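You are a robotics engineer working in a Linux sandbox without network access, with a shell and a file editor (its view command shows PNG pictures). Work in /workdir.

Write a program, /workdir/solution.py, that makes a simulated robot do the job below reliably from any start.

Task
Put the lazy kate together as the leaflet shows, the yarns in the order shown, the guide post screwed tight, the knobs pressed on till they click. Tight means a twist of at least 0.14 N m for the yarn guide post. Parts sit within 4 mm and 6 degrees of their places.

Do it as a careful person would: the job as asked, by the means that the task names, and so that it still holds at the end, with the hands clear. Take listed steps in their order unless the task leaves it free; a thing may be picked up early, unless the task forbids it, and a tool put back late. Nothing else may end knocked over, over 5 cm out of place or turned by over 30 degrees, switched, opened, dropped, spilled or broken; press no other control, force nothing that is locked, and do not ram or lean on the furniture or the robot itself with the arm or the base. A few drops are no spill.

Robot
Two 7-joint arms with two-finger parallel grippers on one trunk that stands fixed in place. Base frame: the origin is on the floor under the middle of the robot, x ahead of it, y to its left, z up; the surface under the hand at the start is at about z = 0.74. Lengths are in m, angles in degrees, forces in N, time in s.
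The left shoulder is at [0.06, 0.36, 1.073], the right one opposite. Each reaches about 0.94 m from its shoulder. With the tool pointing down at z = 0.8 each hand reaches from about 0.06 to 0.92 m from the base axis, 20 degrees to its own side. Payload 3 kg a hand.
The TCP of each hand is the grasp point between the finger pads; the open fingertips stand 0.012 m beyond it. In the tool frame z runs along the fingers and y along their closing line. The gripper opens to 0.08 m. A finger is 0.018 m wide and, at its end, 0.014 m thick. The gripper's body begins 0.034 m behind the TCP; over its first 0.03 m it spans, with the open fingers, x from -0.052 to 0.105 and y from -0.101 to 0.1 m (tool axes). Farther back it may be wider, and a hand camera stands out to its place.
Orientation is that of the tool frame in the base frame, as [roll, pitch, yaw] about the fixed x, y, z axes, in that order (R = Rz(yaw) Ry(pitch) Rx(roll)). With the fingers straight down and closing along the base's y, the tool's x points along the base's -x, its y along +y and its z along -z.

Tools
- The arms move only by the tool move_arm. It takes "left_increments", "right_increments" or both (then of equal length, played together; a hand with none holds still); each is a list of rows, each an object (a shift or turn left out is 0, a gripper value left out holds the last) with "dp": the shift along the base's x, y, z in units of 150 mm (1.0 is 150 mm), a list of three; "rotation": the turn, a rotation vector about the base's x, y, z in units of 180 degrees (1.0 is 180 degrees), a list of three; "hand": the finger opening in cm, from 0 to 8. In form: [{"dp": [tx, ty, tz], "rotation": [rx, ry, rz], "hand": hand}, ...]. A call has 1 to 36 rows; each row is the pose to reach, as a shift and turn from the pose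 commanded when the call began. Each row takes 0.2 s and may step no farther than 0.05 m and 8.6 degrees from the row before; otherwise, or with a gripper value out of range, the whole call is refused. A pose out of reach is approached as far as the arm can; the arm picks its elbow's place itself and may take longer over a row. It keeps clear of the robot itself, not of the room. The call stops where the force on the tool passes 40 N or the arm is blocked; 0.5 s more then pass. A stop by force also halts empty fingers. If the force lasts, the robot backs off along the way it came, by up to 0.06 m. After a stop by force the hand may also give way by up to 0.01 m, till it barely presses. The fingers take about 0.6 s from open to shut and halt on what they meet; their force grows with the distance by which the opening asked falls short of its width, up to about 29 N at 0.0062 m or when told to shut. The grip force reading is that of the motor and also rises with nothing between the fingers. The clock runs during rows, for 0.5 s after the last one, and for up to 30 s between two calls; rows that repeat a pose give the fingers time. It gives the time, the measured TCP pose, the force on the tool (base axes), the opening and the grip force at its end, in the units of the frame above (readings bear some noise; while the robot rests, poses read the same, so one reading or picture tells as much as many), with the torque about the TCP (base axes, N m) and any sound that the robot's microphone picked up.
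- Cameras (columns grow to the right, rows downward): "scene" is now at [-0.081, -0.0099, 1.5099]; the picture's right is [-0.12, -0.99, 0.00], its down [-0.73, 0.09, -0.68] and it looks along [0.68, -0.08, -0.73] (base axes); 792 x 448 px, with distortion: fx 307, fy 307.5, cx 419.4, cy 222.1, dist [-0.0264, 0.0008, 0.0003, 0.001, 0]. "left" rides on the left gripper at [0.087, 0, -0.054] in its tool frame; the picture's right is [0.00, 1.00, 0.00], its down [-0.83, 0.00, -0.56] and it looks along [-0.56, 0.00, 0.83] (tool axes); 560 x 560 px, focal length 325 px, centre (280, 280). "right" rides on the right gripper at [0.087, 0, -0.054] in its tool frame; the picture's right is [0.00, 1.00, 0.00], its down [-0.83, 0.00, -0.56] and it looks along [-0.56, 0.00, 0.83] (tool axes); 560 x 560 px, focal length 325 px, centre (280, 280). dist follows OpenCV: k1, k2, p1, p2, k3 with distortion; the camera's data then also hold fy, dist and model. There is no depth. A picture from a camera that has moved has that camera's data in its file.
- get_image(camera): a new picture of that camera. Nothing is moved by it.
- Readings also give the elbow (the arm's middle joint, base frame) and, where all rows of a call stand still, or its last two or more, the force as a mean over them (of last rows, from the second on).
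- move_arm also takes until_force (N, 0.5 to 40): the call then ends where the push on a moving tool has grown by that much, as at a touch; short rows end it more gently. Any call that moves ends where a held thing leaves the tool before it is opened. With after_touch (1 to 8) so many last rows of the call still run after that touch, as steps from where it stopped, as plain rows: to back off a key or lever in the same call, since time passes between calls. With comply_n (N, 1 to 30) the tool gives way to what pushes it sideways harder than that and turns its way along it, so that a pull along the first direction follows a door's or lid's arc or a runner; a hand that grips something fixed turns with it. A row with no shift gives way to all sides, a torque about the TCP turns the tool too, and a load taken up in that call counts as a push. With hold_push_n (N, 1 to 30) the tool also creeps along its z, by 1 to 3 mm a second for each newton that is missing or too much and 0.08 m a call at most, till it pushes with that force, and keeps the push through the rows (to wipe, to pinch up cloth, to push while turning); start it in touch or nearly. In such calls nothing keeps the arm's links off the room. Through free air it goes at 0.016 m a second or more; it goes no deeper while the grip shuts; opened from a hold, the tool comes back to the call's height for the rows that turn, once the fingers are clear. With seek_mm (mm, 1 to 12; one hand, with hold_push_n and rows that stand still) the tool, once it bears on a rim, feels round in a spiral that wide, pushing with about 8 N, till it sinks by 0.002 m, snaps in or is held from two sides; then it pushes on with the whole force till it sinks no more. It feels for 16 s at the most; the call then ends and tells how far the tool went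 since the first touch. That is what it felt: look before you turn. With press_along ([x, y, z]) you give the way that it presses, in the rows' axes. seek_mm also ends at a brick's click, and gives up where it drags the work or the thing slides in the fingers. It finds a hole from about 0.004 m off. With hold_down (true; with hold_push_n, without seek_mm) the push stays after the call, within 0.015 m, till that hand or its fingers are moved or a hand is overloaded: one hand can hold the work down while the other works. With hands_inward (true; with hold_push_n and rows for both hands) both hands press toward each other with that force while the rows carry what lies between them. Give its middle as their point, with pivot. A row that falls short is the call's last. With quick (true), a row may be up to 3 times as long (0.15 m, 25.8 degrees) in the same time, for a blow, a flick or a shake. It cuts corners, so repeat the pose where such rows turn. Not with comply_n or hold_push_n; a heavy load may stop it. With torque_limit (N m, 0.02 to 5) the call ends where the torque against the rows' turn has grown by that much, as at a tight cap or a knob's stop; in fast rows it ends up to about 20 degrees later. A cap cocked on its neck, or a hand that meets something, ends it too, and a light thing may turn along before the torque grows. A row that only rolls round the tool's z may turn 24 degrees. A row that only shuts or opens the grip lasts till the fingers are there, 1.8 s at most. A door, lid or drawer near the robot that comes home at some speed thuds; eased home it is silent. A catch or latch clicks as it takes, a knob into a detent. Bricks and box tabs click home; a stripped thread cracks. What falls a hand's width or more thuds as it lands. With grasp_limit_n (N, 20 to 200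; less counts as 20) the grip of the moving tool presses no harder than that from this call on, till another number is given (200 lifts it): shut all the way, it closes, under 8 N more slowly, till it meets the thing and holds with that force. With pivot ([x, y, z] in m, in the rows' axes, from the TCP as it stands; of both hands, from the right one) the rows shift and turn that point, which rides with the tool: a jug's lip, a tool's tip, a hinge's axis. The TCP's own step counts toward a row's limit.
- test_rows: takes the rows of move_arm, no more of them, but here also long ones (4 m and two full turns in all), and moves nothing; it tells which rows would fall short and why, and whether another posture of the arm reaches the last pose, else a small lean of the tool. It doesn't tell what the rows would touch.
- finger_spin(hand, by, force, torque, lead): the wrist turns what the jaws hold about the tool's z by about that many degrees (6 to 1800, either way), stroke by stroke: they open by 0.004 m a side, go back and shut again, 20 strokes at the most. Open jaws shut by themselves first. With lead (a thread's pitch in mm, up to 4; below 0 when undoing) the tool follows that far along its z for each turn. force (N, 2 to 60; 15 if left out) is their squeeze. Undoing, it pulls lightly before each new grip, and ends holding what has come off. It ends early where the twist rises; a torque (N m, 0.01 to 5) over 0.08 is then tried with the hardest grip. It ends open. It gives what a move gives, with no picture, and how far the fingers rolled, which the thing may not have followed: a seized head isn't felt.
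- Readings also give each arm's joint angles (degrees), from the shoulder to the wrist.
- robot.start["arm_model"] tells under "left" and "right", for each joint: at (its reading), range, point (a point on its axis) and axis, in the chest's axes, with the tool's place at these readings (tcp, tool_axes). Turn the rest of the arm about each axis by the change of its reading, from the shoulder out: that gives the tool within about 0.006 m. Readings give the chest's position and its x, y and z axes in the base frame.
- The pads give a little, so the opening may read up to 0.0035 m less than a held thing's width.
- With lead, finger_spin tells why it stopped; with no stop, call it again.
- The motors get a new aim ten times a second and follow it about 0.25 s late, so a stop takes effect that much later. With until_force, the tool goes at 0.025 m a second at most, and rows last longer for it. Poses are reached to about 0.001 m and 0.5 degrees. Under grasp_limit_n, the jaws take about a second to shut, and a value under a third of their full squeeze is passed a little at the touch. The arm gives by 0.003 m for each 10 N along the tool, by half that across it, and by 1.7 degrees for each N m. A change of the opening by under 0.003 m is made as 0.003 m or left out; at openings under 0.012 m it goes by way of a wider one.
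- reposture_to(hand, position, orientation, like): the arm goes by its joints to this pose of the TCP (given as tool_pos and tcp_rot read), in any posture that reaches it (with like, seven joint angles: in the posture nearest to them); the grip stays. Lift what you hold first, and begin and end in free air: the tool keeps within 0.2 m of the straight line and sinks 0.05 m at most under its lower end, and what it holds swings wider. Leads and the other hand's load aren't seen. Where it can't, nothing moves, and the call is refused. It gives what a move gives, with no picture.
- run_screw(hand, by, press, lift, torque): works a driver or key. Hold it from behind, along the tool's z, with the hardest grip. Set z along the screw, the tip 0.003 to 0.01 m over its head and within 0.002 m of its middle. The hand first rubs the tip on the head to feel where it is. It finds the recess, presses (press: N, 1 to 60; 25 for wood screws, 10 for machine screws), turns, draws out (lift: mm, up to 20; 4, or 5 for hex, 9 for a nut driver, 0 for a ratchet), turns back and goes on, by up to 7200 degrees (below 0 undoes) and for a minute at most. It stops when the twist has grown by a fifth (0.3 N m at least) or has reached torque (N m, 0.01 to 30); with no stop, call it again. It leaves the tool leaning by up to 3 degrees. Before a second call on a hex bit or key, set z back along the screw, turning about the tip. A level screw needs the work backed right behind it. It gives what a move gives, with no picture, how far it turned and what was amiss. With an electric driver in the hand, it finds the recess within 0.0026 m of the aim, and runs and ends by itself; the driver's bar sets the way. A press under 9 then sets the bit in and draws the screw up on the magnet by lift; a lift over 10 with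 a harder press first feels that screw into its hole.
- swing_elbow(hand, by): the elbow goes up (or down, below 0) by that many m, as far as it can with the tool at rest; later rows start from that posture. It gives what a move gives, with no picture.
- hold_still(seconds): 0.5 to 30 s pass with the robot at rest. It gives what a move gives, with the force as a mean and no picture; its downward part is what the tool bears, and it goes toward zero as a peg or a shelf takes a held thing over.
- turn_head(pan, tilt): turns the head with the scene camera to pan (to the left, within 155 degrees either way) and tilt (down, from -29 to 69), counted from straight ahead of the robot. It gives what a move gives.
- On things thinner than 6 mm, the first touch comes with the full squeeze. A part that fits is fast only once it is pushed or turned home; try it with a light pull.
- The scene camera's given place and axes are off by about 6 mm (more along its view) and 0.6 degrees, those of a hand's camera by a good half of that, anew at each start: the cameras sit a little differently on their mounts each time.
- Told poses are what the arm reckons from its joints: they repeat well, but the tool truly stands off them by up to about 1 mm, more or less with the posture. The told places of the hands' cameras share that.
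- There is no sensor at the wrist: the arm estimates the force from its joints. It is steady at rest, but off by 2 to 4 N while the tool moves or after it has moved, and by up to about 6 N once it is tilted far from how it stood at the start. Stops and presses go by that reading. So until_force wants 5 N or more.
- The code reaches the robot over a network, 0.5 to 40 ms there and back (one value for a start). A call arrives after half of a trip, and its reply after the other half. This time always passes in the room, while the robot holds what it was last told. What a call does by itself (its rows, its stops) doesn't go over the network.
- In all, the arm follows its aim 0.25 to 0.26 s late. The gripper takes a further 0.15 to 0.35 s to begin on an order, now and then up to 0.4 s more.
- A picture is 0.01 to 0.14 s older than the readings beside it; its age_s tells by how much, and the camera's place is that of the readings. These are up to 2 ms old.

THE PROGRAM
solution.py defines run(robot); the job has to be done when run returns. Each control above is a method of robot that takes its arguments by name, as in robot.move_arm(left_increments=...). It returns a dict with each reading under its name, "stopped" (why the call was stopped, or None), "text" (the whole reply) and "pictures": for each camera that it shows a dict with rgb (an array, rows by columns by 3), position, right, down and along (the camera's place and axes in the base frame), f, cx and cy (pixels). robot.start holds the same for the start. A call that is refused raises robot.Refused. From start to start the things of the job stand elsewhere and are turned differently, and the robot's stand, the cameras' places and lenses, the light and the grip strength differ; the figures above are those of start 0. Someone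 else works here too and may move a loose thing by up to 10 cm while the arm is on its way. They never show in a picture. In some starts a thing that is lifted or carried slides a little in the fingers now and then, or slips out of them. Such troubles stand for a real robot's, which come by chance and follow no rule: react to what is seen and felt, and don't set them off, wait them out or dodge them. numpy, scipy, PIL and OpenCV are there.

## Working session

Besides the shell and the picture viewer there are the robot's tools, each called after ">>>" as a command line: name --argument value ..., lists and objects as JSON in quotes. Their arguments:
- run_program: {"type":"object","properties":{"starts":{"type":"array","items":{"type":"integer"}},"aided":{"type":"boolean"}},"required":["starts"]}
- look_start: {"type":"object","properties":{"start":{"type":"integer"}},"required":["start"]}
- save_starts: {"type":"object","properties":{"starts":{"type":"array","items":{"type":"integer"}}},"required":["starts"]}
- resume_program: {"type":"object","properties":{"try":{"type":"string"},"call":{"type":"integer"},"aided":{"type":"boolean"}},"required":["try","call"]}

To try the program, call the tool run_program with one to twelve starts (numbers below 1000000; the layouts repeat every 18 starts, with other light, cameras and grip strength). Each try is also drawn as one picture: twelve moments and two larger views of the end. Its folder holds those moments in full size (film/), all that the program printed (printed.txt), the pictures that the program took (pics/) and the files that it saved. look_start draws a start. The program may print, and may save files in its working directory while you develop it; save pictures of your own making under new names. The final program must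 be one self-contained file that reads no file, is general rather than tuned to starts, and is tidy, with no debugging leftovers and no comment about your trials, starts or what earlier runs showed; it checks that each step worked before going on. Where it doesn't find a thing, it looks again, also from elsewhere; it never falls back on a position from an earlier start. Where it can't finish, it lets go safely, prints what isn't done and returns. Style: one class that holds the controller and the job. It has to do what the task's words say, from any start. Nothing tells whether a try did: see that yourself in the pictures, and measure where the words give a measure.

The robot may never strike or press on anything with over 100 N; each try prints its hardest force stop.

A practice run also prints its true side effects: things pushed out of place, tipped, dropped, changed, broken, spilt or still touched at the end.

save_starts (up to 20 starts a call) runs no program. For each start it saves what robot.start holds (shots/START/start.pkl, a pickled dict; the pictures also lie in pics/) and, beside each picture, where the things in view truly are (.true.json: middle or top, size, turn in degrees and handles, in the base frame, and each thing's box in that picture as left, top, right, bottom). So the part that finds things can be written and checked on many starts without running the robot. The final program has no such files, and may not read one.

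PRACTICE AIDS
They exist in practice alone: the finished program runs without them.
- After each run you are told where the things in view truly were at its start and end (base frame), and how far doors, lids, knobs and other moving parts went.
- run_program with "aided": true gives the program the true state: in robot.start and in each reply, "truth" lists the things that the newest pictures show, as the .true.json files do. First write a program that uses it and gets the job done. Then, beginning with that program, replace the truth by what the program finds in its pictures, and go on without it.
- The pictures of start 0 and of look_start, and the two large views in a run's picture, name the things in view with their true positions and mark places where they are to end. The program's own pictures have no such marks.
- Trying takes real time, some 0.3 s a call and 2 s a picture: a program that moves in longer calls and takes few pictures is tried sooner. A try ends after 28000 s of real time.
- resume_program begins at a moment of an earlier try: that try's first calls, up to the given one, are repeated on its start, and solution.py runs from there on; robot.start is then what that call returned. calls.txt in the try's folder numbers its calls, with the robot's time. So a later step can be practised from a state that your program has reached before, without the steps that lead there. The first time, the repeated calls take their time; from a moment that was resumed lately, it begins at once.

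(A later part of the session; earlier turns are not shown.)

```bash
cd /workdir && cat src/a_head.py && sed -n 1,380p src/f_job.py
```

```text
"""Assemble a lazy kate: guide post, spindles, cork pads, yarn bobbins and end knobs.

Each hand camera is calibrated on the brass bushes of the base. All loose parts are solids of
revolution, and are measured by fitting their outlines to the edges in the pictures, on the table
as well as in the fingers. Lengths are in m and angles in degrees unless a name says otherwise.
"""
from itertools import chain, combinations, islice, product
from types import SimpleNamespace as Record

import cv2
import numpy as np
from scipy.ndimage import maximum_filter
from scipy.optimize import least_squares
from scipy.spatial.transform import Rotation

MM = 0.001
UP = np.array([0.0, 0.0, 1.0])
TABLE_Z = 0.74

# ---------------------------------------------------------------------------- the kit
# Base, board and leaflet have their origins in the middle of their faces. x leads away from the
# stud, away from the robot and up the page; y leads to the left.
BASE_HALF = np.array([70.0, 150.0]) * MM
BASE_HEIGHT = 29.5 * MM
BUSHES = np.array([[22.0, 95.0, 0.0], [22.0, 0.0, 0.0], [22.0, -95.0, 0.0]]) * MM
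BUSH_RADIUS = 9 * MM
BUSH_DEPTH = 22 * MM
STUD = np.array([-48.0, 0.0, 0.0]) * MM
BOARD_HALF = np.array([155.0, 400.0]) * MM
BOARD_HEIGHT = 8 * MM
RACK_HALF = np.array([18.0, 80.0]) * MM
RACK_SLOTS = np.array([[90.0, 215.0, 26.0], [90.0, 270.0, 26.0], [90.0, 325.0, 26.0]]) * MM
LEAFLET_HALF = np.array([150.0, 210.0]) * MM
LEAFLET_SLOPE = 60.0
LEAFLET_YARNS = np.array([[-66.0, -29.0, 0.0], [-71.0, -52.5, 0.0], [-76.0, -76.0, 0.0]]) * MM
EYELET = Record(height=65.5 * MM, radius=7.8 * MM, wire=1.3 * MM)
TIGHT = 0.2                 # N m: the 0.14 that the post needs, and room for the reading's noise
THREAD_LEAD_IN = 14.5       # how far the post turns on the stud before its thread catches


def solid(name, profile, length, width, grip, **facts):
    """A kind of part, from the (radius, height) corners of its outline, listed from its foot.

    length is from foot to top, width is what the fingers span, and grip is the height at which
    they take it from the top and from the side; all are given in mm. rests are the ways its axis
    may point at rest. tone is its colour (see tone_at) on the (radius, height) rings in skin.
    crease is the least bend of its outline that shows as an edge, and slant is how far from its
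    axis the fingers may point while it is put in its place. sure is the score of an outline from
    which on it is hardly ever mistaken.
    """
    corners = np.array(profile, float) * MM
    run = np.roll(corners, -1, axis=0) - corners
    normals = np.c_[run[:, 1], -run[:, 0]] / np.linalg.norm(run, axis=1)[:, None]
    cell = 0.25 * MM
    size = np.ceil(corners.max(axis=0) / cell).astype(int) + 1
    section = np.zeros((size[1], size[0]), np.uint8)
    cv2.fillPoly(section, [np.round(corners / cell).astype(np.int32)], 1)
    return Record(name=name, corners=corners, normals=normals, section=section, cell=cell,
                  radius=corners[:, 0].max(), height=corners[:, 1].max(), length=length * MM,
                  width=width * MM, grip=np.array(grip) * MM, **facts)


def leaning(lean, step, span=360):
    """Directions that lean so far from the vertical, in steps round the compass."""
    a, b = np.radians(lean), np.radians(np.arange(0, span, step))
    return list(np.c_[np.sin(a) * np.cos(b), np.sin(a) * np.sin(b), np.full(len(b), np.cos(a))])


PROPPED = leaning(25, 30) + leaning(45, 20) + leaning(66, 15)   # with one end up on an edge
POST = solid("guide post",
             [(3, 0), (13.8, 0), (13.8, 7.8), (9.2, 13.8), (9.2, 19.6), (13, 25.6), (13, 49.8),
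              (8.4, 55), (0, 55), (0, 12), (3, 12)],
             length=55, width=26, grip=(44, 37), count=1, reversible=False, slant=15, crease=60,
             rests=[UP] + leaning(90, 12), sure=0.57, tone=(0.21, 0.36),
             skin=[(14.3, 4), (9.7, 17), (13.5, 30), (13.5, 45), (7, 55.5)])
SPINDLE = solid("spindle",
                [(0, 0), (4, 0), (5, 1), (5, 115), (3.4, 116), (2.7, 116), (2.7, 122.5),
                 (3.6, 124.6), (2.2, 127), (0, 127)],
                length=127, width=10, grip=(100, 85), count=3, reversible=False, slant=87,
                crease=60, rests=[UP], sure=0.36, tone=None, skin=[])
PAD = solid("cork pad", [(5.6, 0), (20.8, 0), (20.8, 7.5), (5.6, 7.5)],
            length=9, width=42, grip=(13.7, 9), count=3, reversible=True, slant=35, crease=60,
            rests=[UP] + leaning(18, 90), sure=0.48, tone=(0.28, 0.41),
            skin=[(14, -0.5), (14, 8)])
BOBBIN = solid("bobbin",
               [(5.5, 0), (26.7, 0), (28, 1.3), (28, 8.6), (20.8, 8.6), (23.8, 13.5), (23.8, 66.5),
                (20.8, 71.4), (28, 71.4), (28, 78.7), (26.7, 80), (5.5, 80)],
               length=80, width=56, grip=(73, 75), count=3, reversible=True, slant=35, crease=60,
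               rests=[UP] + leaning(13, 90) + leaning(90, 12, 180), sure=0.42, tone=(0.20, 0.34),
               skin=[(17, -0.5), (28.5, 4.7), (28.5, 75.3), (17, 80.5)])
KNOB = solid("knob",
             [(4, 0), (8.9, 0), (12.2, 2.8), (12.2, 13.8), (10.75, 18), (8.4, 20.5), (4.4, 22.2),
              (0, 22.2), (0, 13), (4, 13)],
             length=22.3, width=24.5, grip=(13.5, 10.5), count=3, reversible=False, slant=87,
             crease=30, rests=[UP, -UP] + leaning(90, 45), sure=0.44, tone=(0.25, 0.84),
             skin=[(7, -0.5), (12.7, 8), (7, 21.7)])


def seat(shape, name, index, place, foot, mouth, entry):
    """A part's place on the base.

    foot is the height in mm of its foot there, mouth that at which its foot meets the stud, bush
    or spindle, and entry is how far past the mouth it is sure to be on its way home.
    """
    return Record(shape=shape, name=name, index=index, entry=entry * MM, travel=(mouth - foot) * MM,
                  middle=place + UP * (foot * MM + shape.length / 2), mouth=place + UP * mouth * MM)


SEATS = [seat(POST, "guide post", None, STUD, 0, 14, 6)] + [
    seat(shape, f"{side} {shape.name}", index, BUSHES[index], *heights)
    for shape, heights in ((SPINDLE, (-22, 0, 8)), (PAD, (0, 105, 18)), (BOBBIN, (9, 105, 30)),
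                           (KNOB, (94, 105, 3)))
    for index, side in ((2, "right"), (1, "middle"), (0, "left"))]


# ---------------------------------------------------------------------------- the job
TRAVEL_STEP, CARRY_STEP, GENTLE_STEP, FEELING_STEP = 40 * MM, 25 * MM, 6 * MM, 2.5 * MM
GRIP_SLACK = 6 * MM         # how much less than a held part's width the opening may read
CALIBRATION_LOOKS = [(0, -20, 0.22), (-70, 0, 0.2), (-70, 25, 0.24), (0, 20, 0.2), (70, 25, 0.24),
                     (70, 0, 0.2)]
# Looks over the table, as (x, y) from the board's middle, yaw and tilt, for the left hand's half.
FIRST_LOOKS = [(0.06, 0.08, 0, 20), (0.06, 0.30, 0, 20)]
FURTHER_LOOKS = [(0.08, 0.30, -80, 15), (0.08, 0.12, 80, 15), (-0.18, 0.30, 0, 25),
                 (-0.18, 0.05, 0, 25), (0.22, 0.34, 0, 5)]


class KateAssembler:
    """Takes the robot through the leaflet's steps, and keeps track of where everything is.

    A step that goes wrong raises RuntimeError. It is then tried again from what is found.
    """

    def __init__(self, robot):
        self.robot = robot
        self.troubles = (RuntimeError, ValueError, robot.Refused)
        self.hands = [Record(name=name, side=side, shoulder=np.array([0.06, 0.36 * side, 1.073]),
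                             mount=np.zeros(6), white=None, held=None, parked=False)
                      for name, side in (("right", -1), ("left", 1))]
        self.base = self.board = self.leaflet = self.yarns = None
        self.loose = []         # the parts that lie about
        self.entered = None     # the seat into which a part has been put but not yet been seen
        self.done = []          # the seats whose part is fast and was seen to sit right
        self.doubts = []        # points where things were not as they had been seen
        self.stuck = []         # the points where a part couldn't be taken, once for each try
        self.dead_ends = []     # poses that a hand set out for but didn't get to
        self.illusions = []     # what looked like parts from afar, but not from close by
        self.allowance = 0.0    # how much worse than usual a part may look, once one isn't found
        self.misses = 0         # how often the part in the hand has failed to go in
        self.blocked = None     # the point that the part in the hand is being moved away from
        self.fastened = False   # whether the last part was felt to be tight or heard to click
        self.take_readings(robot.start)

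    # ------------------------------------------------------------------------ the robot
    def take_readings(self, reply):
        for hand in self.hands:
            if f"{hand.name}_tool_pos" in reply:
                angles = reply[f"{hand.name}_tcp_rot"]
                hand.tool = pose(reply[f"{hand.name}_tool_pos"],
                                 Rotation.from_euler("xyz", angles, degrees=True).as_matrix())
                hand.gap = reply[f"{hand.name}_finger_gap"]
                hand.force = np.array(reply[f"{hand.name}_ft_force"])
                hand.torque = np.array(reply[f"{hand.name}_ft_torque"])
                hand.elbow = np.array(reply[f"{hand.name}_elbow"])
                hand.joints = reply[f"{hand.name}_joint angles"]

    def call(self, control, **arguments):
        reply = getattr(self.robot, control)(**arguments)
        self.take_readings(reply)
        if hand := self.holder():
            if hand.gap < hand.held.shape.width - GRIP_SLACK:
                self.lose_part(hand)
        if "snap" in reply["text"] or "click" in reply["text"]:
            self.fastened = True
        return reply

    def play(self, hand, rows, **options):
        return self.call("move_arm", **{f"{hand.name}_increments": rows}, **options)

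    def move(self, hand, waypoints, step, gap=None, **options):
        """Move through some poses; tell why the move was stopped, if it was."""
        hand.parked = False
        path = path_through(hand, waypoints, step)
        for first in range(0, len(path), 20):
            rows = rows_for(hand, path[first:first + 20])
            if gap is not None and abs(gap - hand.gap) > 3 * MM:
                rows[0]["hand"] = 100.0 * gap
            if stopped := self.play(hand, rows, **options)["stopped"]:
                return stopped
        return None

    def go(self, hand, waypoints, step, gap=None):
        """Move through free air; draw back upward from anything that is met on the way."""
        stopped = self.move(hand, waypoints, step, gap)
        if stopped or np.linalg.norm(hand.tool.p - waypoints[-1].p) > 10 * MM:
            point = hand.tool.p
            if stopped or np.linalg.norm(hand.force) > 12.0:
                self.move(hand, [shifted(hand.tool, 50 * MM * UP)], 2 * GENTLE_STEP)
            self.look_again_at(point, f"the {hand.name} arm didn't get there: {stopped}")

    def lower(self, hand, waypoints, step, force):
        """Go down through some poses, and stop at what is touched twice at the same height."""
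        touched_at = np.inf
        while self.move(hand, waypoints, step, until_force=force):
            height = hand.tool.p[2]
            if height < waypoints[-1].p[2] + 4 * MM or height > touched_at - MM:
                return
            touched_at = height
            waypoints = [w for w in waypoints if w.p[2] < height]
            self.move(hand, [shifted(hand.tool, 3 * MM * UP)], GENTLE_STEP)

    def grip(self, hand, gap):
        self.play(hand, [{"hand": 100.0 * gap}])

    def reachable(self, hand, waypoints):
        path = path_through(hand, waypoints, 1.0)
        some = [path[i] for i in np.unique(np.linspace(0, len(path) - 1, 36).round().astype(int))]
        reply = self.robot.test_rows(**{f"{hand.name}_increments": rows_for(hand, some)})
        return not any("would fall short" in key for key in reply)

    def set_out(self, hand, plans, gap=None):
        """Go to the first pose of the best plan that the arm can carry out, and give that plan."""
        for other in self.hands:
            if other is not hand:
                self.park(other)
        return self.travel(hand, plans, gap)

    def travel(self, hand, plans, gap):
        """Move fast only at a safe height, and feel the way down from there."""
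        start = lifted(hand.tool, max(gap or 0.0, hand.gap), hand.held)
        if start.p[2] > hand.tool.p[2] + 2 * MM:
            self.go(hand, [start], CARRY_STEP)
        self.ease_arm(hand)
        scene, widest = self.scene(), max(gap or 0.0, hand.gap)
        for plan in islice(plans, 60):
            goal = plan.poses[0]
            if any(much_alike(goal, dead_end) for dead_end in self.dead_ends):
                continue
            waypoints = route(scene, hand, lifted(goal, widest, hand.held), widest)
            if waypoints and self.reachable(hand, waypoints + plan.poses):
                self.dead_ends.append(goal)
                self.go(hand, waypoints, CARRY_STEP if hand.held else TRAVEL_STEP, gap)
                if waypoints[-1].p[2] > goal.p[2] + MM:
                    self.lower(hand, [goal], GENTLE_STEP, 9.0)
                if hand.tool.p[2] > goal.p[2] + 6 * MM:
                    self.look_again_at(hand.tool.p, f"something is in the {hand.name} hand's way")
                self.dead_ends.pop()
                return plan
        self.dead_ends = []
        raise RuntimeError(f"the {hand.name} hand finds no clear way")

    def ease_arm(self, hand):
        """Bring an arm back to its usual posture if its shoulder has wound up or its elbow sunk."""
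        if max(abs(hand.joints[0]), abs(hand.joints[2])) > (150 if hand.held else 115):
            high_up = within_reach(hand, pose([*hand.tool.p[:2], 1.08], hand.tool.R))
            self.move(hand, [high_up], CARRY_STEP)
            self.call("reposture_to", hand=hand.name, position=[0.5, 0.36 * hand.side, 1.08],
                      orientation=[180.0, 0.0, 180.0], like=[0, -15, 0, 140, 0, 50, 0])
        elif elbow_lean(hand) > 35 and hand.tool.R[2, 2] < -0.8:
            self.call("swing_elbow", hand=hand.name, by=0.3)

    def park(self, hand):
        if not hand.parked:
            places = [pose([0.40, 0.46 * hand.side, z], attitude(yaw, 0))
                      for z, yaw in product((1.05, 1.0), (0, -40 * hand.side))]
            self.travel(hand, (Record(poses=[place]) for place in places), None)
            hand.parked = True

    def look(self, hand):
        """A picture from a hand's camera, with the hand's own parts marked as hidden."""
        picture = self.call("get_image", camera=hand.name)["pictures"][hand.name]
        view = make_view(picture, hand.mount)
        view.tool = hand.tool
        if hand.white is not None:
            view.white = hand.white
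        for corners in box_corners(hand_boxes(hand.gap)[:5]):
            mask_out(view, to_world(hand.tool, corners))
        return view

    def overview(self, hand, target, yaw, tilt, distance=0.40):
        self.set_out(hand, overview_plans(hand, target, yaw, tilt, distance),
                     None if hand.held else WIDE_OPEN)
        return self.look(hand)

    def close_look(self, hand, part, radius, earlier):
        self.set_out(hand, look_plans(self.scene(), hand, part, radius, earlier), WIDE_OPEN)
        return hiding_walls(self.look(hand), self.scene(), part)

    # ------------------------------------------------------------------------ what is where
    def holder(self):
        return next((hand for hand in self.hands if hand.held), None)

    def nearer_hand(self, point):
        """The hand at work, unless the point is far off for it and the other hand is nearer."""
        return min(self.hands, key=lambda hand: 0.1 * hand.parked
                   + max(np.linalg.norm((point - hand.shoulder)[:2]), 0.62))

    def filled(self):
        return self.done + ([self.entered] if self.entered and not self.holder() else [])

    def seated(self, base):
        return [placed(seat.shape, compose(base, pose(seat.middle))) for seat in self.filled()]

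    def scene(self):
        return make_scene(self.base, self.board, self.leaflet, self.loose + self.seated(self.base))

    def missing(self, shape):
        known = self.loose + self.filled() + [hand.held for hand in self.hands if hand.held]
        return sum(thing.shape is shape for thing in known) < shape.count

    def forget(self, part):
        self.loose = [other for other in self.loose if other is not part]

    def look_again_at(self, point, trouble):
        """Break off a step, to go on after a new look around a point."""
        self.doubts.append(point)
        raise RuntimeError(trouble)

    def lose_part(self, hand):
        """Let go of whatever the fingers have shut on instead of their part."""
        name, point = hand.held.shape.name, hand.tool.p
        self.let_go(hand, point[2])
        self.look_again_at(point, f"the {name} has slipped out of the fingers")

    def fit_base(self, hand, views, guess, give):
        """Fit the base to what the parts leave to be seen of it."""
        parts = self.loose + self.seated(guess)
        return fit_flat([hiding(view, parts + carried(hand, view)) for view in views],
                        base_edges, guess, give)

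    def find_base(self, hand):
        """Look for the base from above, first where it was last seen."""
        guess = self.base or pose([0.62, -0.05, TABLE_Z + BOARD_HEIGHT + BASE_HEIGHT])
        for aside, yaw in ((0.0, 0), (0.15, 0), (-0.15, 0), (0.0, -50 * hand.side)):
            middle = shifted(guess, np.array([0.0, aside, 0.0]))
            view = self.overview(hand, middle.p, yaw, 15)
            base = find_flat(view, base_edges, middle, (0.18, 0.22), range(-36, 37, 3))
            base = self.fit_base(hand, [view], base, 3 * MM)
            if base.score > 0.45:
                self.base = base
                return
        raise RuntimeError("the base isn't found")

    def calibrate(self, hand):
        """Find how a hand's camera truly sits, from looks at the bushes from several sides."""
        middle = to_world(self.base, BUSHES[1])
        ahead, views, pixels = heading(middle - hand.shoulder), [], []
        for yaw, tilt, distance in CALIBRATION_LOOKS:
            view = self.overview(hand, middle, ahead + yaw, tilt, distance)
            base = find_flat(view, base_edges, self.base, (25 * MM, 25 * MM), range(-3, 4))
            bushes = [fit_bush([view], bush) for bush in to_world(base, BUSHES)]
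            if min(bush.score for bush in bushes) > 0.35:
                views.append(view)
                pixels.append(project(view, [bush.p for bush in bushes]))
        if len(views) >= len(CALIBRATION_LOOKS) - 1:
            mount, base, error = calibrate(views, pixels, self.base)
            if error < 2.0:
                hand.mount, self.base = mount, base
                return
        self.find_base(hand)
        raise RuntimeError(f"the {hand.name} camera's pictures of the base don't agree")

    def find_board(self, hand):
        guess = pose(self.base.p - BASE_HEIGHT * UP)
        for yaw in (0, 40, -40):
            view = self.overview(hand, guess.p + [0.08, 0.0, 0.0], yaw, 20, 0.45)
            board = find_flat(view, board_edges, guess, (0.14, 0.14), range(-6, 7))
            if board.score > 0.45:
                self.board = pose([*board.p[:2], guess.p[2]], board.R)
                return view
        raise RuntimeError("the board isn't found")

    def balance_white(self, hand, view):
        """Take the colour of the grey board as this camera's white."""
        points = to_world(self.board, level_grid((0, 0), BOARD_HALF, 0.0, 5 * MM)).reshape(-1, 3)
        bare = floor_under(self.scene().slabs, points) < self.board.p[2] + MM
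        hand.white = np.median(tone_at(view, points[bare & in_sight(view, points)]), axis=0)
        view.white = hand.white

    def read_leaflet(self, hand):
        middle = to_world(self.board, [0.27, 0.0, 0.0]) * [1, 1, 0]
        middle[2] = TABLE_Z + LEAFLET_HALF[0] * np.sin(np.radians(LEAFLET_SLOPE)) + 4 * MM
        guess = pose(middle, self.board.R @ turn("y", -LEAFLET_SLOPE))
        for aside in (0.0, -0.12, 0.12):
            view = self.overview(hand, middle + [0.0, aside, 0.0], 0, -20)
            leaflet = find_flat(view, leaflet_edges, guess, (0.1, 0.2), range(-12, 13, 2))
            if leaflet.score > 0.42 and (yarns := read_yarns(view, leaflet)) is not None:
                self.leaflet, self.yarns = leaflet, yarns
                return
        raise RuntimeError("the leaflet can't be read")

    def add_parts(self, hand, target, yaw, tilt, closely=False):
        """Look at a stretch of the table: forget the parts that are gone, and add missing ones."""
        distance = 0.32 if closely else 0.40
        view = self.overview(hand, target, yaw, tilt, distance)
        if hand.white is None:
            self.balance_white(hand, view)
        view = hiding(view, carried(hand, view))
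        self.loose = [part for part in self.loose if not is_gone(view, self.scene(), part)]
        view = hiding(view, self.scene().parts)
        middle = np.r_[target[:2], TABLE_Z]
        for shape in filter(self.missing, (BOBBIN, KNOB, PAD, SPINDLE, POST)):
            for part in spot_parts(view, self.scene(), shape, middle, (0.7 * distance,) * 2,
                                   self.allowance, propped=closely or self.allowance > 0):
                if not any(other.shape is shape and np.linalg.norm(other.p - part.p) < 20 * MM
                           and part.score < other.score + 0.1 for other in self.illusions):
                    self.loose.append(part)

    def sweep_table(self, hand, looks):
        for x, y, yaw, tilt in looks:
            if any(self.missing(seat.shape) for seat in SEATS):
                self.add_parts(hand, to_world(self.board, [x, y * hand.side, 0.0]),
                               yaw * hand.side, tilt)

    def search(self, rounds=(FIRST_LOOKS, FURTHER_LOOKS)):
        """Look for missing parts where they were last, and then all over the table."""
        while self.doubts:
            target = np.r_[self.doubts.pop()[:2], self.board.p[2]]
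            hand = self.nearer_hand(target)
            for yaw in (0, 70, -70):
                if yaw == 0 or any(self.missing(seat.shape) for seat in SEATS):
                    self.add_parts(hand, target, heading(target - hand.shoulder) + yaw, 18,
                                   closely=True)
        for looks in rounds:
            for hand in sorted(self.hands, key=lambda hand: hand.parked):
                self.sweep_table(hand, looks)

    def inspect(self, hand, part):
        """Measure a loose part from close by; give it anew."""
        shape = part.shape
        radius = 30 * MM if shape is SPINDLE and part.R[2, 2] < 0.9 else shape.radius
        views = [self.close_look(hand, part, radius, [])]
        while len(views) < 4:
            views.append(self.close_look(hand, part, radius, views))
            best, lead = refit_part(part, views, self.scene())
            if lead > 0.08 or best.score < 0.2:
                break
        self.forget(part)
        if best.score < 0.3 or best.colour < 0.35:
            self.illusions.append(part)
            self.look_again_at(part.p, f"the {shape.name} isn't where it was seen")
        if shape is not SPINDLE and best.R[2, 2] > np.cos(np.radians(6 if shape is KNOB else 4)):
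            best.R = np.eye(3)
        if shape is BOBBIN:
            best.yarn = yarn_of(best, views, self.yarns)
        self.loose.append(best)
        return best

    def follow_base(self, hand, views):
        """Refit the base to some pictures; look for it anew if it has been moved."""
        base = self.fit_base(hand, views, self.base, 1.5 * MM)
        if base.count < 40:
            return
        if base.score < 0.38 or np.linalg.norm(base.p - self.base.p) > 4 * MM:
            self.find_base(hand)
            raise RuntimeError("the base wasn't where it had been")
        self.base = base

    # ------------------------------------------------------------------------ taking parts
    def plans_for(self, hand, part, seat):
        """Grasps for a part: straight for its seat if that can be, else by way of a set-down."""
        scene = self.scene()
        if self.blocked is not None:
            yield from indirect_plans(scene, hand, part, self.set_down_plans(seat))
        elif any(any(direct_plans(scene, other, part, seat)) for other in self.hands):
            yield from direct_plans(scene, hand, part, seat)
        else:
            yield from indirect_plans(scene, hand, part, self.set_down_plans(seat))

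    def set_down_plans(self, seat):
        if self.blocked is not None:
            return lambda scene, hand, held: aside_plans(scene, hand, held, self.blocked)
        return lambda scene, hand, held: staging_plans(scene, self.hands, hand, held, seat)

    def best_hand(self, part, seat):
        offers = [(plan.cost, hand) for hand in self.hands
                  for plan in islice(self.plans_for(hand, part, seat), 1)]
        return min(offers, key=lambda offer: offer[0])[1] if offers else None

    def choose(self, seat):
        """The part for a seat: of those that fit, the one that stands straightest and nearest.

        But a fallen spindle is taken first, while the fewest others stand in the hand's way.
        """
        def fitting():
            return [part for part in self.loose if part.shape is seat.shape
                    and (seat.shape is not BOBBIN or part.yarn in (seat.index, None))]

        if not fitting():
            self.search()
        if not fitting():
            self.allowance, self.illusions = min(self.allowance + 0.08, 0.16), self.illusions[-1:]
            raise RuntimeError(f"no {seat.name} is found")
        goal, weight = to_world(self.base, seat.middle), 0.3 if seat.shape is SPINDLE else -0.3
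```

```bash
cd /workdir && sed -n 380,740p src/f_job.py
```

```text
        goal, weight = to_world(self.base, seat.middle), 0.3 if seat.shape is SPINDLE else -0.3
        return min(fitting(), key=lambda part: np.linalg.norm(part.p - goal) + weight * part.R[2, 2]
                   - (part.yarn == seat.index) + self.tries_at(part))

    def tries_at(self, part):
        return sum(np.linalg.norm(part.p - point) < 20 * MM for point in self.stuck)

    def fetch(self, seat):
        """Pick up the part for a seat; make room round it if there is no grasp, or two failed."""
        self.blocked = None
        part = self.choose(seat)
        part = self.inspect(self.nearer_hand(part.p), part)
        if seat.shape is BOBBIN and part.yarn != seat.index:
            return
        if self.tries_at(part) < 2 and (hand := self.best_hand(part, seat)):
            self.pick_up(hand, part, seat)
        else:
            self.make_room(part, seat)

    def make_room(self, part, seat):
        """Pick up a part that is in another's way, or else push that one clear."""
        self.stuck = [point for point in self.stuck if np.linalg.norm(part.p - point) > 20 * MM]
        self.blocked = part.p
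        blockers, others = self.neighbours(part)
        ways = list(open_ways(self.scene(), self.hands, part))
        pushers = [hand for hand in self.hands if any(push_plans(self.scene(), hand, part, ways))]
        for other in blockers if pushers else blockers + others:
            other = self.inspect(self.nearer_hand(other.p), other)
            if hand := self.best_hand(other, seat):
                return self.pick_up(hand, other, seat)
        if pushers:
            hand = min(pushers, key=lambda hand: stretch(hand, pose(part.p, DOWN)))
            return self.push(hand, part, ways)
        self.stuck.append(part.p)
        self.look_again_at(part.p, f"the {seat.name} can't be got at")

    def neighbours(self, part):
        """The loose parts near a part: those without which it could be gripped, and the others."""
        blockers, others = [], []
        for other in sorted(self.loose, key=lambda other: np.linalg.norm(other.p - part.p))[1:]:
            if other.shape is not SPINDLE and np.linalg.norm(other.p - part.p) < 0.17:
                freed = can_be_gripped(without(self.scene(), other), self.hands, part)
                (blockers if freed else others).append(other)
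        return blockers, others

    def push(self, hand, part, ways):
        """Push a part out of a tight place."""
        over, start, end = self.set_out(hand, push_plans(self.scene(), hand, part, ways), 0.0).poses
        self.lower(hand, [start], GENTLE_STEP, 9.0)
        if hand.tool.p[2] > start.p[2] + 3 * MM:
            self.dead_ends.append(over)
        else:
            self.move(hand, [end], GENTLE_STEP, until_force=9.0)
            self.move(hand, [shifted(hand.tool, 4 * MM * unit(start.p - end.p))], GENTLE_STEP)
        self.forget(part)
        self.look_again_at(part.p + (hand.tool.p - start.p) / 2,
                           f"the {part.shape.name} had to be pushed clear")

    def last_look(self, hand, part):
        """Make sure that a part is still under the hand; give the little by which it is off."""
        scene, view = self.scene(), self.look(hand)
        if share_in_sight(hiding_foreground(view, scene, part), part) < 0.3:
            return np.zeros(3)
        slack = (np.eye(3), [3 * MM, 3 * MM, 0.4 * MM, 0.5, 0.5, 0.5])
        seen = fit_part(part.shape, part, [hiding_walls(view, scene, part)], slack,
                        reaches=(8.0, 5.0, 3.0, 2.0, 1.5), floor=floor_for(part.shape, part, scene))
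        shift = (seen.p - part.p) * [1, 1, 0]
        if seen.score < 0.4 * part.score or np.linalg.norm(shift) > 3.5 * MM:
            self.look_again_at(part.p, f"the {part.shape.name} isn't where it was")
        return shift

    def pick_up(self, hand, part, seat):
        shape = part.shape
        plan = self.set_out(hand, self.plans_for(hand, part, seat), opening_for(shape))
        shift = self.last_look(hand, part)
        over, grasp = (shifted(tool, shift) for tool in plan.poses)
        if plan.gap < opening_for(shape):
            self.grip(hand, plan.gap)
        self.lower(hand, [shifted(over, -2 * MM * UP), grasp], GENTLE_STEP, 9.0)
        if np.linalg.norm(hand.tool.p - grasp.p) < 2.5 * MM:
            self.grip(hand, 0.0)
            if -GRIP_SLACK < hand.gap - shape.width < 3 * MM:
                self.forget(part)
                hand.held, self.fastened, self.misses = plan.held, False, 0
                hand.held.p = to_local(hand.tool, part.p + shift) * [1, 0, 1]
                self.go(hand, [shifted(grasp, (BUSH_DEPTH + 20 * MM) * UP)], GENTLE_STEP)
                if shape is POST:
                    self.measure_held(hand, [self.look(hand)])
                return
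            self.grip(hand, plan.gap)
        self.stuck.append(part.p)
        self.go(hand, [over], GENTLE_STEP)
        self.look_again_at(part.p, f"the fingers didn't get round the {shape.name}")

    def measure_held(self, hand, views):
        """Find how the part lies in the fingers."""
        held = fit_held(hand.held, views)
        if held.score > 0.15:
            hand.held = held

    # ------------------------------------------------------------------------ placing parts
    def let_go(self, hand, top):
        """Open the fingers, and lift them clear of some height."""
        shape, hand.held = hand.held.shape, None
        self.grip(hand, opening_for(shape))
        self.go(hand, [clear_above(hand.tool, top)], 2 * GENTLE_STEP)

    def set_down(self, hand, plans):
        plan = self.set_out(hand, plans(self.scene(), hand, hand.held))
        self.measure_held(hand, [self.look(hand)])
        touching = holding(hand.held, plan.spot, plan.yaw, plan.lean)
        self.lower(hand, [shifted(touching, 20 * MM * UP), shifted(touching, -MM * UP)],
                   FEELING_STEP, 6.0)
        if hand.tool.p[2] > touching.p[2] + 18 * MM:
            self.go(hand, [plan.poses[0]], GENTLE_STEP)
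            self.look_again_at(plan.spot, f"something is under the {hand.held.shape.name}")
        self.loose.append(placed(plan.after.shape, plan.after, plan.after.yarn, score=0.0))
        self.let_go(hand, surface(plan.after)[:, 2].max())

    def deliver(self, hand, seat):
        """Put the held part into its seat if it lies right for that, and else set it down."""
        self.entered = None
        if (self.blocked is None and self.misses < 3
                and any(insert_plans(self.scene(), hand, hand.held, seat))):
            self.insert(hand, seat)
        else:
            self.set_down(hand, self.set_down_plans(seat))

    def aim(self, hand, seat):
        """Measure the held part and its seat; give the plan, the seat's mouth and its axis."""
        plan = self.set_out(hand, insert_plans(self.scene(), hand, hand.held, seat))
        views = [self.look(hand)]
        self.go(hand, [plan.poses[1]], CARRY_STEP)
        views.append(self.look(hand))
        self.measure_held(hand, views)
        self.follow_base(hand, views)
        views = [hiding(view, carried(hand, view)) for view in views]
        mouth = axis = to_world(self.base, seat.mouth)
        if seat.shape is SPINDLE:
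            mouth = axis = fit_bush(views, mouth).p
        elif seat.shape is not POST:
            mouth, score = fit_tip(views, self.base, seat)
            if score < 0.3:
                self.find_base(hand)
                raise RuntimeError(f"the spindle for the {seat.name} doesn't show")
        return plan, mouth, axis

    def insert(self, hand, seat):
        plan, mouth, axis = self.aim(hand, seat)
        if not fit_to_insert(hand.held):
            return
        at_mouth, on_axis = (holding(hand.held, point, plan.yaw) for point in (mouth, axis))
        way = [shifted(at_mouth, -min(plan.depth + 2 * MM, 12 * MM) * UP)]
        if plan.depth > 12 * MM:
            way += [shifted(on_axis, -min(plan.depth, most) * UP) for most in (30 * MM, np.inf)]
        self.entered = seat
        self.go(hand, [shifted(at_mouth, 20 * MM * UP)], 2 * GENTLE_STEP)
        self.lower(hand, [shifted(at_mouth, 4 * MM * UP)] + way, FEELING_STEP, 7.0)
        if -3 * MM < at_mouth.p[2] - hand.tool.p[2] < seat.entry:
            self.play(hand, [{}] * 3, hold_push_n=8, seek_mm=3 + 2 * self.misses,
                      press_along=[0, 0, -1])
        if at_mouth.p[2] - hand.tool.p[2] < seat.entry:
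            self.misses += 1
            self.go(hand, [shifted(hand.tool, 30 * MM * UP)], GENTLE_STEP)
            raise RuntimeError(f"the {seat.name} didn't go in")
        if seat.shape is KNOB:
            self.press(hand, 22.0)
        self.let_go(hand, max(mouth[2], to_world(self.base, seat.middle)[2] + seat.shape.length / 2)
                    + (25 * MM if seat.shape is POST else 0.0))

    def press(self, hand, most):
        """Push down, a little harder each time, until a knob clicks; then ease off."""
        pushes = 0
        while not self.fastened and hand.force[2] < most and pushes < 8:
            self.play(hand, [{"dp": [0.0, 0.0, -1.5 * MM / 0.15]}] * 2)
            pushes += 1
        self.play(hand, [{"dp": [0.0, 0.0, max(hand.force[2], 0.0) * 0.3 * MM / 0.15]}])

    def from_above(self, hand, point, gap):
        """Take the hand, pointing straight down, to just above a point; give the pose there."""
        tools = [pose(point, attitude(easy_yaw(hand, point) + yaw, 0))
                 for yaw in (0, 30, -30, 60, -60)]
        plans = (Record(poses=[shifted(tool, 45 * MM * UP), tool]) for tool in tools)
        return self.set_out(hand, plans, gap).poses[1]

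    def roll(self, hand, degrees):
        """Turn the hand slowly about the vertical."""
        steps = np.linspace(0.0, degrees, 2 + int(abs(degrees) / 2))[1:]
        self.play(hand, [{"rotation": [0.0, 0.0, step / 180.0]} for step in steps])

    def start_thread(self, hand, post):
        """Turn the post back, and then forward under a light push till its thread has caught.

        It comes tight after whole turns from there, so this sets the way its eyelet will face.
        """
        askew = (heading(post.R[:, 0]) - heading(self.base.R[:, 1]) + 90.0) % 180.0 - 90.0
        self.grip(hand, 0.0)
        self.roll(hand, np.clip(THREAD_LEAD_IN - askew, 0.0, 60.0))
        self.play(hand, [{"dp": [0.0, 0.0, -1.5 * MM / 0.15]}])
        self.roll(hand, -2 * THREAD_LEAD_IN)
        self.grip(hand, opening_for(POST))

    def turn_home(self, hand):
        """Turn the post on with the hardest grip, and let go; give the twist that it took.

        The twist is the change of the reading at letting go, as that is free of the arm's offset.
        """
        self.grip(hand, 0.0)
        self.roll(hand, -24.0)
        gripping = hand.torque[2]
        self.grip(hand, opening_for(POST))
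        return gripping - hand.torque[2]

    def tighten(self, hand, post):
        """Screw the post down till it takes a twist well above what is asked."""
        head = np.r_[to_world(self.base, STUD)[:2], post.p[2] + POST.grip[0] - POST.length / 2]
        self.lower(hand, [self.from_above(hand, head, opening_for(POST))], GENTLE_STEP, 9.0)
        self.start_thread(hand, post)
        for _ in range(5):
            reply = self.call("finger_spin", hand=hand.name, by=1200, lead=1, torque=0.25, force=20)
            self.fastened = bool(reply["stopped"]) and self.turn_home(hand) > TIGHT
            if self.fastened:
                break
        self.grip(hand, opening_for(POST))
        self.go(hand, [shifted(hand.tool, 55 * MM * UP)], 2 * GENTLE_STEP)

    def press_home(self, hand, knob):
        """Press a knob on with the shut fingertips."""
        touching = self.from_above(hand, knob.p + UP * (KNOB.length / 2 + FINGERTIP), 0.0)
        self.lower(hand, [shifted(touching, 8 * MM * UP), shifted(touching, -3 * MM * UP)],
                   FEELING_STEP, 7.0)
        self.press(hand, 32.0)
        self.go(hand, [shifted(touching, 30 * MM * UP)], 2 * GENTLE_STEP)

    def examine(self, hand, seat):
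        """The part in a seat as the pictures show it, or None."""
        expected, views = placed(seat.shape, compose(self.base, pose(seat.middle))), []
        for _ in range(2):
            views.append(self.close_look(hand, expected, max(seat.shape.radius, 15 * MM), views))
        self.follow_base(hand, views)
        home = compose(self.base, pose(seat.middle))
        slack = (np.eye(3), [2 * MM, 2 * MM, 3 * MM, 2.0, 2.0, 0.01])
        fits = [fit_part(seat.shape, shifted(home, rise * UP), views, slack, floor=self.base.p[2])
                for rise in (0.0, 3 * MM, 6 * MM)]
        part = max(fits, key=lambda fit: fit.score)
        if seat.shape is POST:
            part.R = fit_eyelet(part, views)
        if seat.shape is BOBBIN:
            part.yarn = yarn_of(part, views, self.yarns)
        return part if part.score > 0.22 and part.colour > 0.3 else None

    def secure(self, seat):
        """Look at the part in a seat; make it fast if it isn't, and else note it as done."""
        place = to_world(self.base, seat.middle)
        hand = self.nearer_hand(place)
        part = self.examine(hand, seat)
        if part is None:
            self.entered = None
            self.look_again_at(place, f"the {seat.name} isn't in its place")
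        off = to_local(self.base, part.p) - seat.middle
        if seat.shape is POST and not (self.fastened and off[2] < 2 * MM):
            self.tighten(hand, part)
        elif seat.shape is KNOB and not (self.fastened and off[2] < 2 * MM):
            self.press_home(hand, part)
        elif off[2] > 2.5 * MM:
            raise RuntimeError(f"the {seat.name} doesn't sit right down")
        elif part.yarn not in (None, seat.index):
            raise RuntimeError(f"the {seat.name} shows another yarn than the leaflet does")
        else:
            self.done.append(seat)
            self.entered, self.dead_ends = None, []

    # ------------------------------------------------------------------------ the steps
    def persist(self, action, finished):
        """Repeat an action until something is finished, and carry on after setbacks."""
        setbacks = 0
        for _ in range(60):
            if finished():
                return
            try:
                action()
            except self.troubles as trouble:
                print(f"Setback: {trouble}")
                setbacks += 1
                if setbacks > 19:
                    break
        raise RuntimeError("too many setbacks")

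    def get_ready(self):
        """Find the base, set up both cameras, and read the leaflet."""
        right, left = self.hands
        if not self.base:
            self.find_base(right)
        elif not right.mount.any():
            self.calibrate(right)
        elif not self.board:
            self.balance_white(right, self.find_board(right))
            self.loose = racked_spindles(self.board)
        elif not self.leaflet:
            self.read_leaflet(right)
            self.sweep_table(right, FIRST_LOOKS)
        else:
            self.calibrate(left)
            self.sweep_table(left, FIRST_LOOKS)
            self.search([FURTHER_LOOKS])

    def advance(self, seat):
        """Do the next thing that a seat needs."""
        if self.doubts:
            self.search()
        elif hand := self.holder():
            self.deliver(hand, seat)
        elif self.entered:
            self.secure(seat)
        else:
            self.fetch(seat)

    def put_away(self, hand):
        """Set down what a hand still holds: on a free spot, or else right where it is."""
        self.blocked, self.entered = self.base.p, None
        try:
            self.set_down(hand, self.set_down_plans(None))
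        except self.troubles:
            if hand.held:
                below = pose([*hand.tool.p[:2], TABLE_Z], hand.tool.R)
                self.lower(hand, [below], FEELING_STEP, 6.0)
                self.let_go(hand, hand.tool.p[2])

    def withdraw(self):
        """Leave both hands empty and clear of the work."""
        if hand := self.holder():
            self.put_away(hand)
        for hand in self.hands:
            self.park(hand)

    def assemble(self):
        try:
            self.persist(self.get_ready, lambda: self.hands[1].mount.any())
            for seat in SEATS:
                self.persist(lambda: self.advance(seat), lambda: any(s is seat for s in self.done))
                print(f"The {seat.name} is in its place.")
        except RuntimeError as trouble:
            print(f"Giving up: {trouble}")
        try:
            self.persist(self.withdraw, lambda: all(hand.parked for hand in self.hands))
        except RuntimeError:
            print("The hands could not be drawn back.")
        left_over = [seat.name for seat in SEATS[len(self.done):]]
        print("Not done: " + ", ".join(left_over) if left_over else "The lazy kate is assembled.")


def run(robot):
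    KateAssembler(robot).assemble()
```

```bash
cd /workdir && grep -n "eyelet\|EYELET" src/*.py && sed -n '/^def fit_eyelet/,/^def /p;/^def fit_held/,/^def /p;/^def refit_part/,/^def /p' src/d_find.py; cat runs/058*/printed.txt 2>/dev/null | grep -v '^ *$' | tail -5; ls runs | tail -14
```

```text
src/a_head.py:36:EYELET = Record(height=65.5 * MM, radius=7.8 * MM, wire=1.3 * MM)
src/b_geom.py:172:def eyelet_outline(eye):
src/b_geom.py:173:    """The silhouette of the post's eyelet, which lies in the post's plane y = 0."""
src/b_geom.py:174:    ring, along = (e @ turn("x", 90) for e in circle(EYELET.radius, 0.0, 32))
src/b_geom.py:175:    ring = ring + UP * (EYELET.height - POST.length / 2)
src/b_geom.py:176:    across = EYELET.wire * unit(np.cross(along, eye - ring))
src/b_geom.py:190:        rings += [(r * MM, EYELET.height - shape.length / 2 + h * MM) for r, h in ((9, 0), (4, 9))]
src/d_find.py:137:def fit_eyelet(post, views):
src/d_find.py:138:    """The post's axes, turned about its own axis so that x lies in the plane of the eyelet."""
src/d_find.py:140:    fits = [fit_edges(eyelet_outline, pose(post.p, post.R @ turn("z", spin)), views, slack,
src/d_find.py:410:        part.R = fit_eyelet(part, views)
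src/e_plan.py:328:        eyelet_askew = abs(np.sin(np.radians(turned))) if shape is POST else 0.0
src/e_plan.py:329:        plans.append(Record(cost=strain(hand, tool) + effort(hand, tool) + 30.0 * eyelet_askew,
src/f_job.py:573:        It comes tight after whole turns from there, so this sets the way its eyelet will face.
src/f_job.py:626:            part.R = fit_eyelet(part, views)
def fit_eyelet(post, views):
    """The post's axes, turned about its own axis so that x lies in the plane of the eyelet."""
    slack = (post.R, [0.2 * MM, 0.2 * MM, 0.5 * MM, 0.2, 0.2, 10.0])
    fits = [fit_edges(eyelet_outline, pose(post.p, post.R @ turn("z", spin)), views, slack,
                      (4.0, 2.0, 1.5)) for spin in range(0, 180, 10)]
    x = max(fits, key=lambda fit: fit.score).R[:, 0]
    return post.R @ turn("z", heading(x @ post.R))


def on_leaflet(view, leaflet, point):
def refit_part(part, views, scene):
    """The best pose of a part in close pictures, and by how much it beats quite other poses."""
    shape = part.shape
    if shape is SPINDLE and part.R[2, 2] < 0.9:
        return refit_lying_spindle(part, views, scene)
    slack = (np.eye(3), [6 * MM, 6 * MM, 5 * MM, 12.0, 12.0, 12.0])
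    fits = [fit_part(shape, guess, views, slack, reaches=(8.0, 5.0, 3.0, 2.0, 1.5, 1.5),
                     floor=floor_for(shape, guess, scene))
            for guess in guesses_for(part, views[0], scene)]
    if shape is KNOB:
        bore_up = bore_is_up(max(fits, key=lambda fit: fit.score), views)
        fits = [fit for fit in fits if (fit.R[2, 2] < -0.5) == bore_up] or fits
    for fit in fits:        # away from a rim, a part that doesn't rest level is less likely
        on_rim = np.linalg.norm(surface(fit)[:, None] - scene.rims, axis=2).min() < 6 * MM
        fit.merit = fit.score - (0.08 if on_rim else 0.18)
    if shape is not SPINDLE:
        fits += [settled(fit, views, scene) for fit in fits]
    best = max(fits, key=lambda fit: fit.merit)
    alike = (np.abs if shape.reversible else np.array)([fit.R[:, 2] @ best.R[:, 2] for fit in fits])
    if shape.reversible and best.R[2, 2] < 0:
        best.R = best.R @ turn("x", 180)
    return best, best.merit - max([-1.0] + [fit.merit for fit, a in zip(fits, alike) if a < 0.8])


def fit_held(held, views):
def fit_held(held, views):
    """The pose of a part in the fingers, in the tool's frame.

    A hand's camera can't judge well how far off the part is. So of the poses that suit the
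    pictures, the one is taken that asks for the least change; a slide downward asks for little.
    """
    views = [Record(**{**vars(view), "camera": relative(view.tool, view.camera)}) for view in views]
    shape, pinch = held.shape, to_local(held, held.p * [0, 1, 0])
    axes = turn("y", -slant_of(held))
    swivels = () if shape is KNOB else (0, -8, 8, -18, 18)      # a knob looks alike either way

    def edges(eye):
        return moved(outline(shape, eye + pinch), -pinch)

    def fit(slide, swivel, give, swivel_give):
        start = pose(to_world(held, pinch + slide * MM * UP), turn("y", swivel) @ held.R)
        slack = (axes, [0.25 * MM * give, 0.8 * MM, 0.6 * MM * give, 1.5, swivel_give, 1.5])
        return fit_edges(edges, start, views, slack, (3.0 + give, 4.0, 2.5, 1.5, 1.5))

    def merit(fit):
        shift = (to_local(held, fit.p) - pinch) / MM
        return (fit.score - 0.02 * np.hypot(shift[0], shift[1])
                - 0.03 * max(shift[2], -0.2 * shift[2])
                - 0.02 * angle_between(fit.R[:, 2], held.R[:, 2]))

    slides = (3, 0, -3, -6, -10, -14, -18, -22)
    fits = [fit(0, 0, 1, 0.4)] + [fit(slide, 0, 5, 0.4) for slide in slides]
    fits += [fit(slide, swivel, 5, 2.0) for slide, swivel in product(slides, swivels)]
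    best = max(fits, key=merit)
    part = placed(shape, compose(best, pose(-pinch)), held.yarn, score=best.score)
    if shape is POST:
        part.R = fit_eyelet(part, views)
    return part


def fit_tip(views, base, seat):
[296|32]   exam ('guide post [0.5263, 0.0295, 0.8061] ax[-0.01, -0.0, 1.0] s0.55/0.68 yNone err[-0.8, -0.5, 0.1] T0', [-0.3, -0.1, 0.2])
[296|32]   post truth [([0.527, 0.03, 0.816], 91.0)]
The guide post is in its place.
The lazy kate is assembled.
91(+15,F0)106 106(-29,F5)77 95(-24,F-0)91 T0.40
056_start1026
057_start1026
058_start1026
058_start206
058_start207
058_start216
058_start217
058_start220
058_start225
058_start226
058_start227
058_start234
058_start235
058_start236
```

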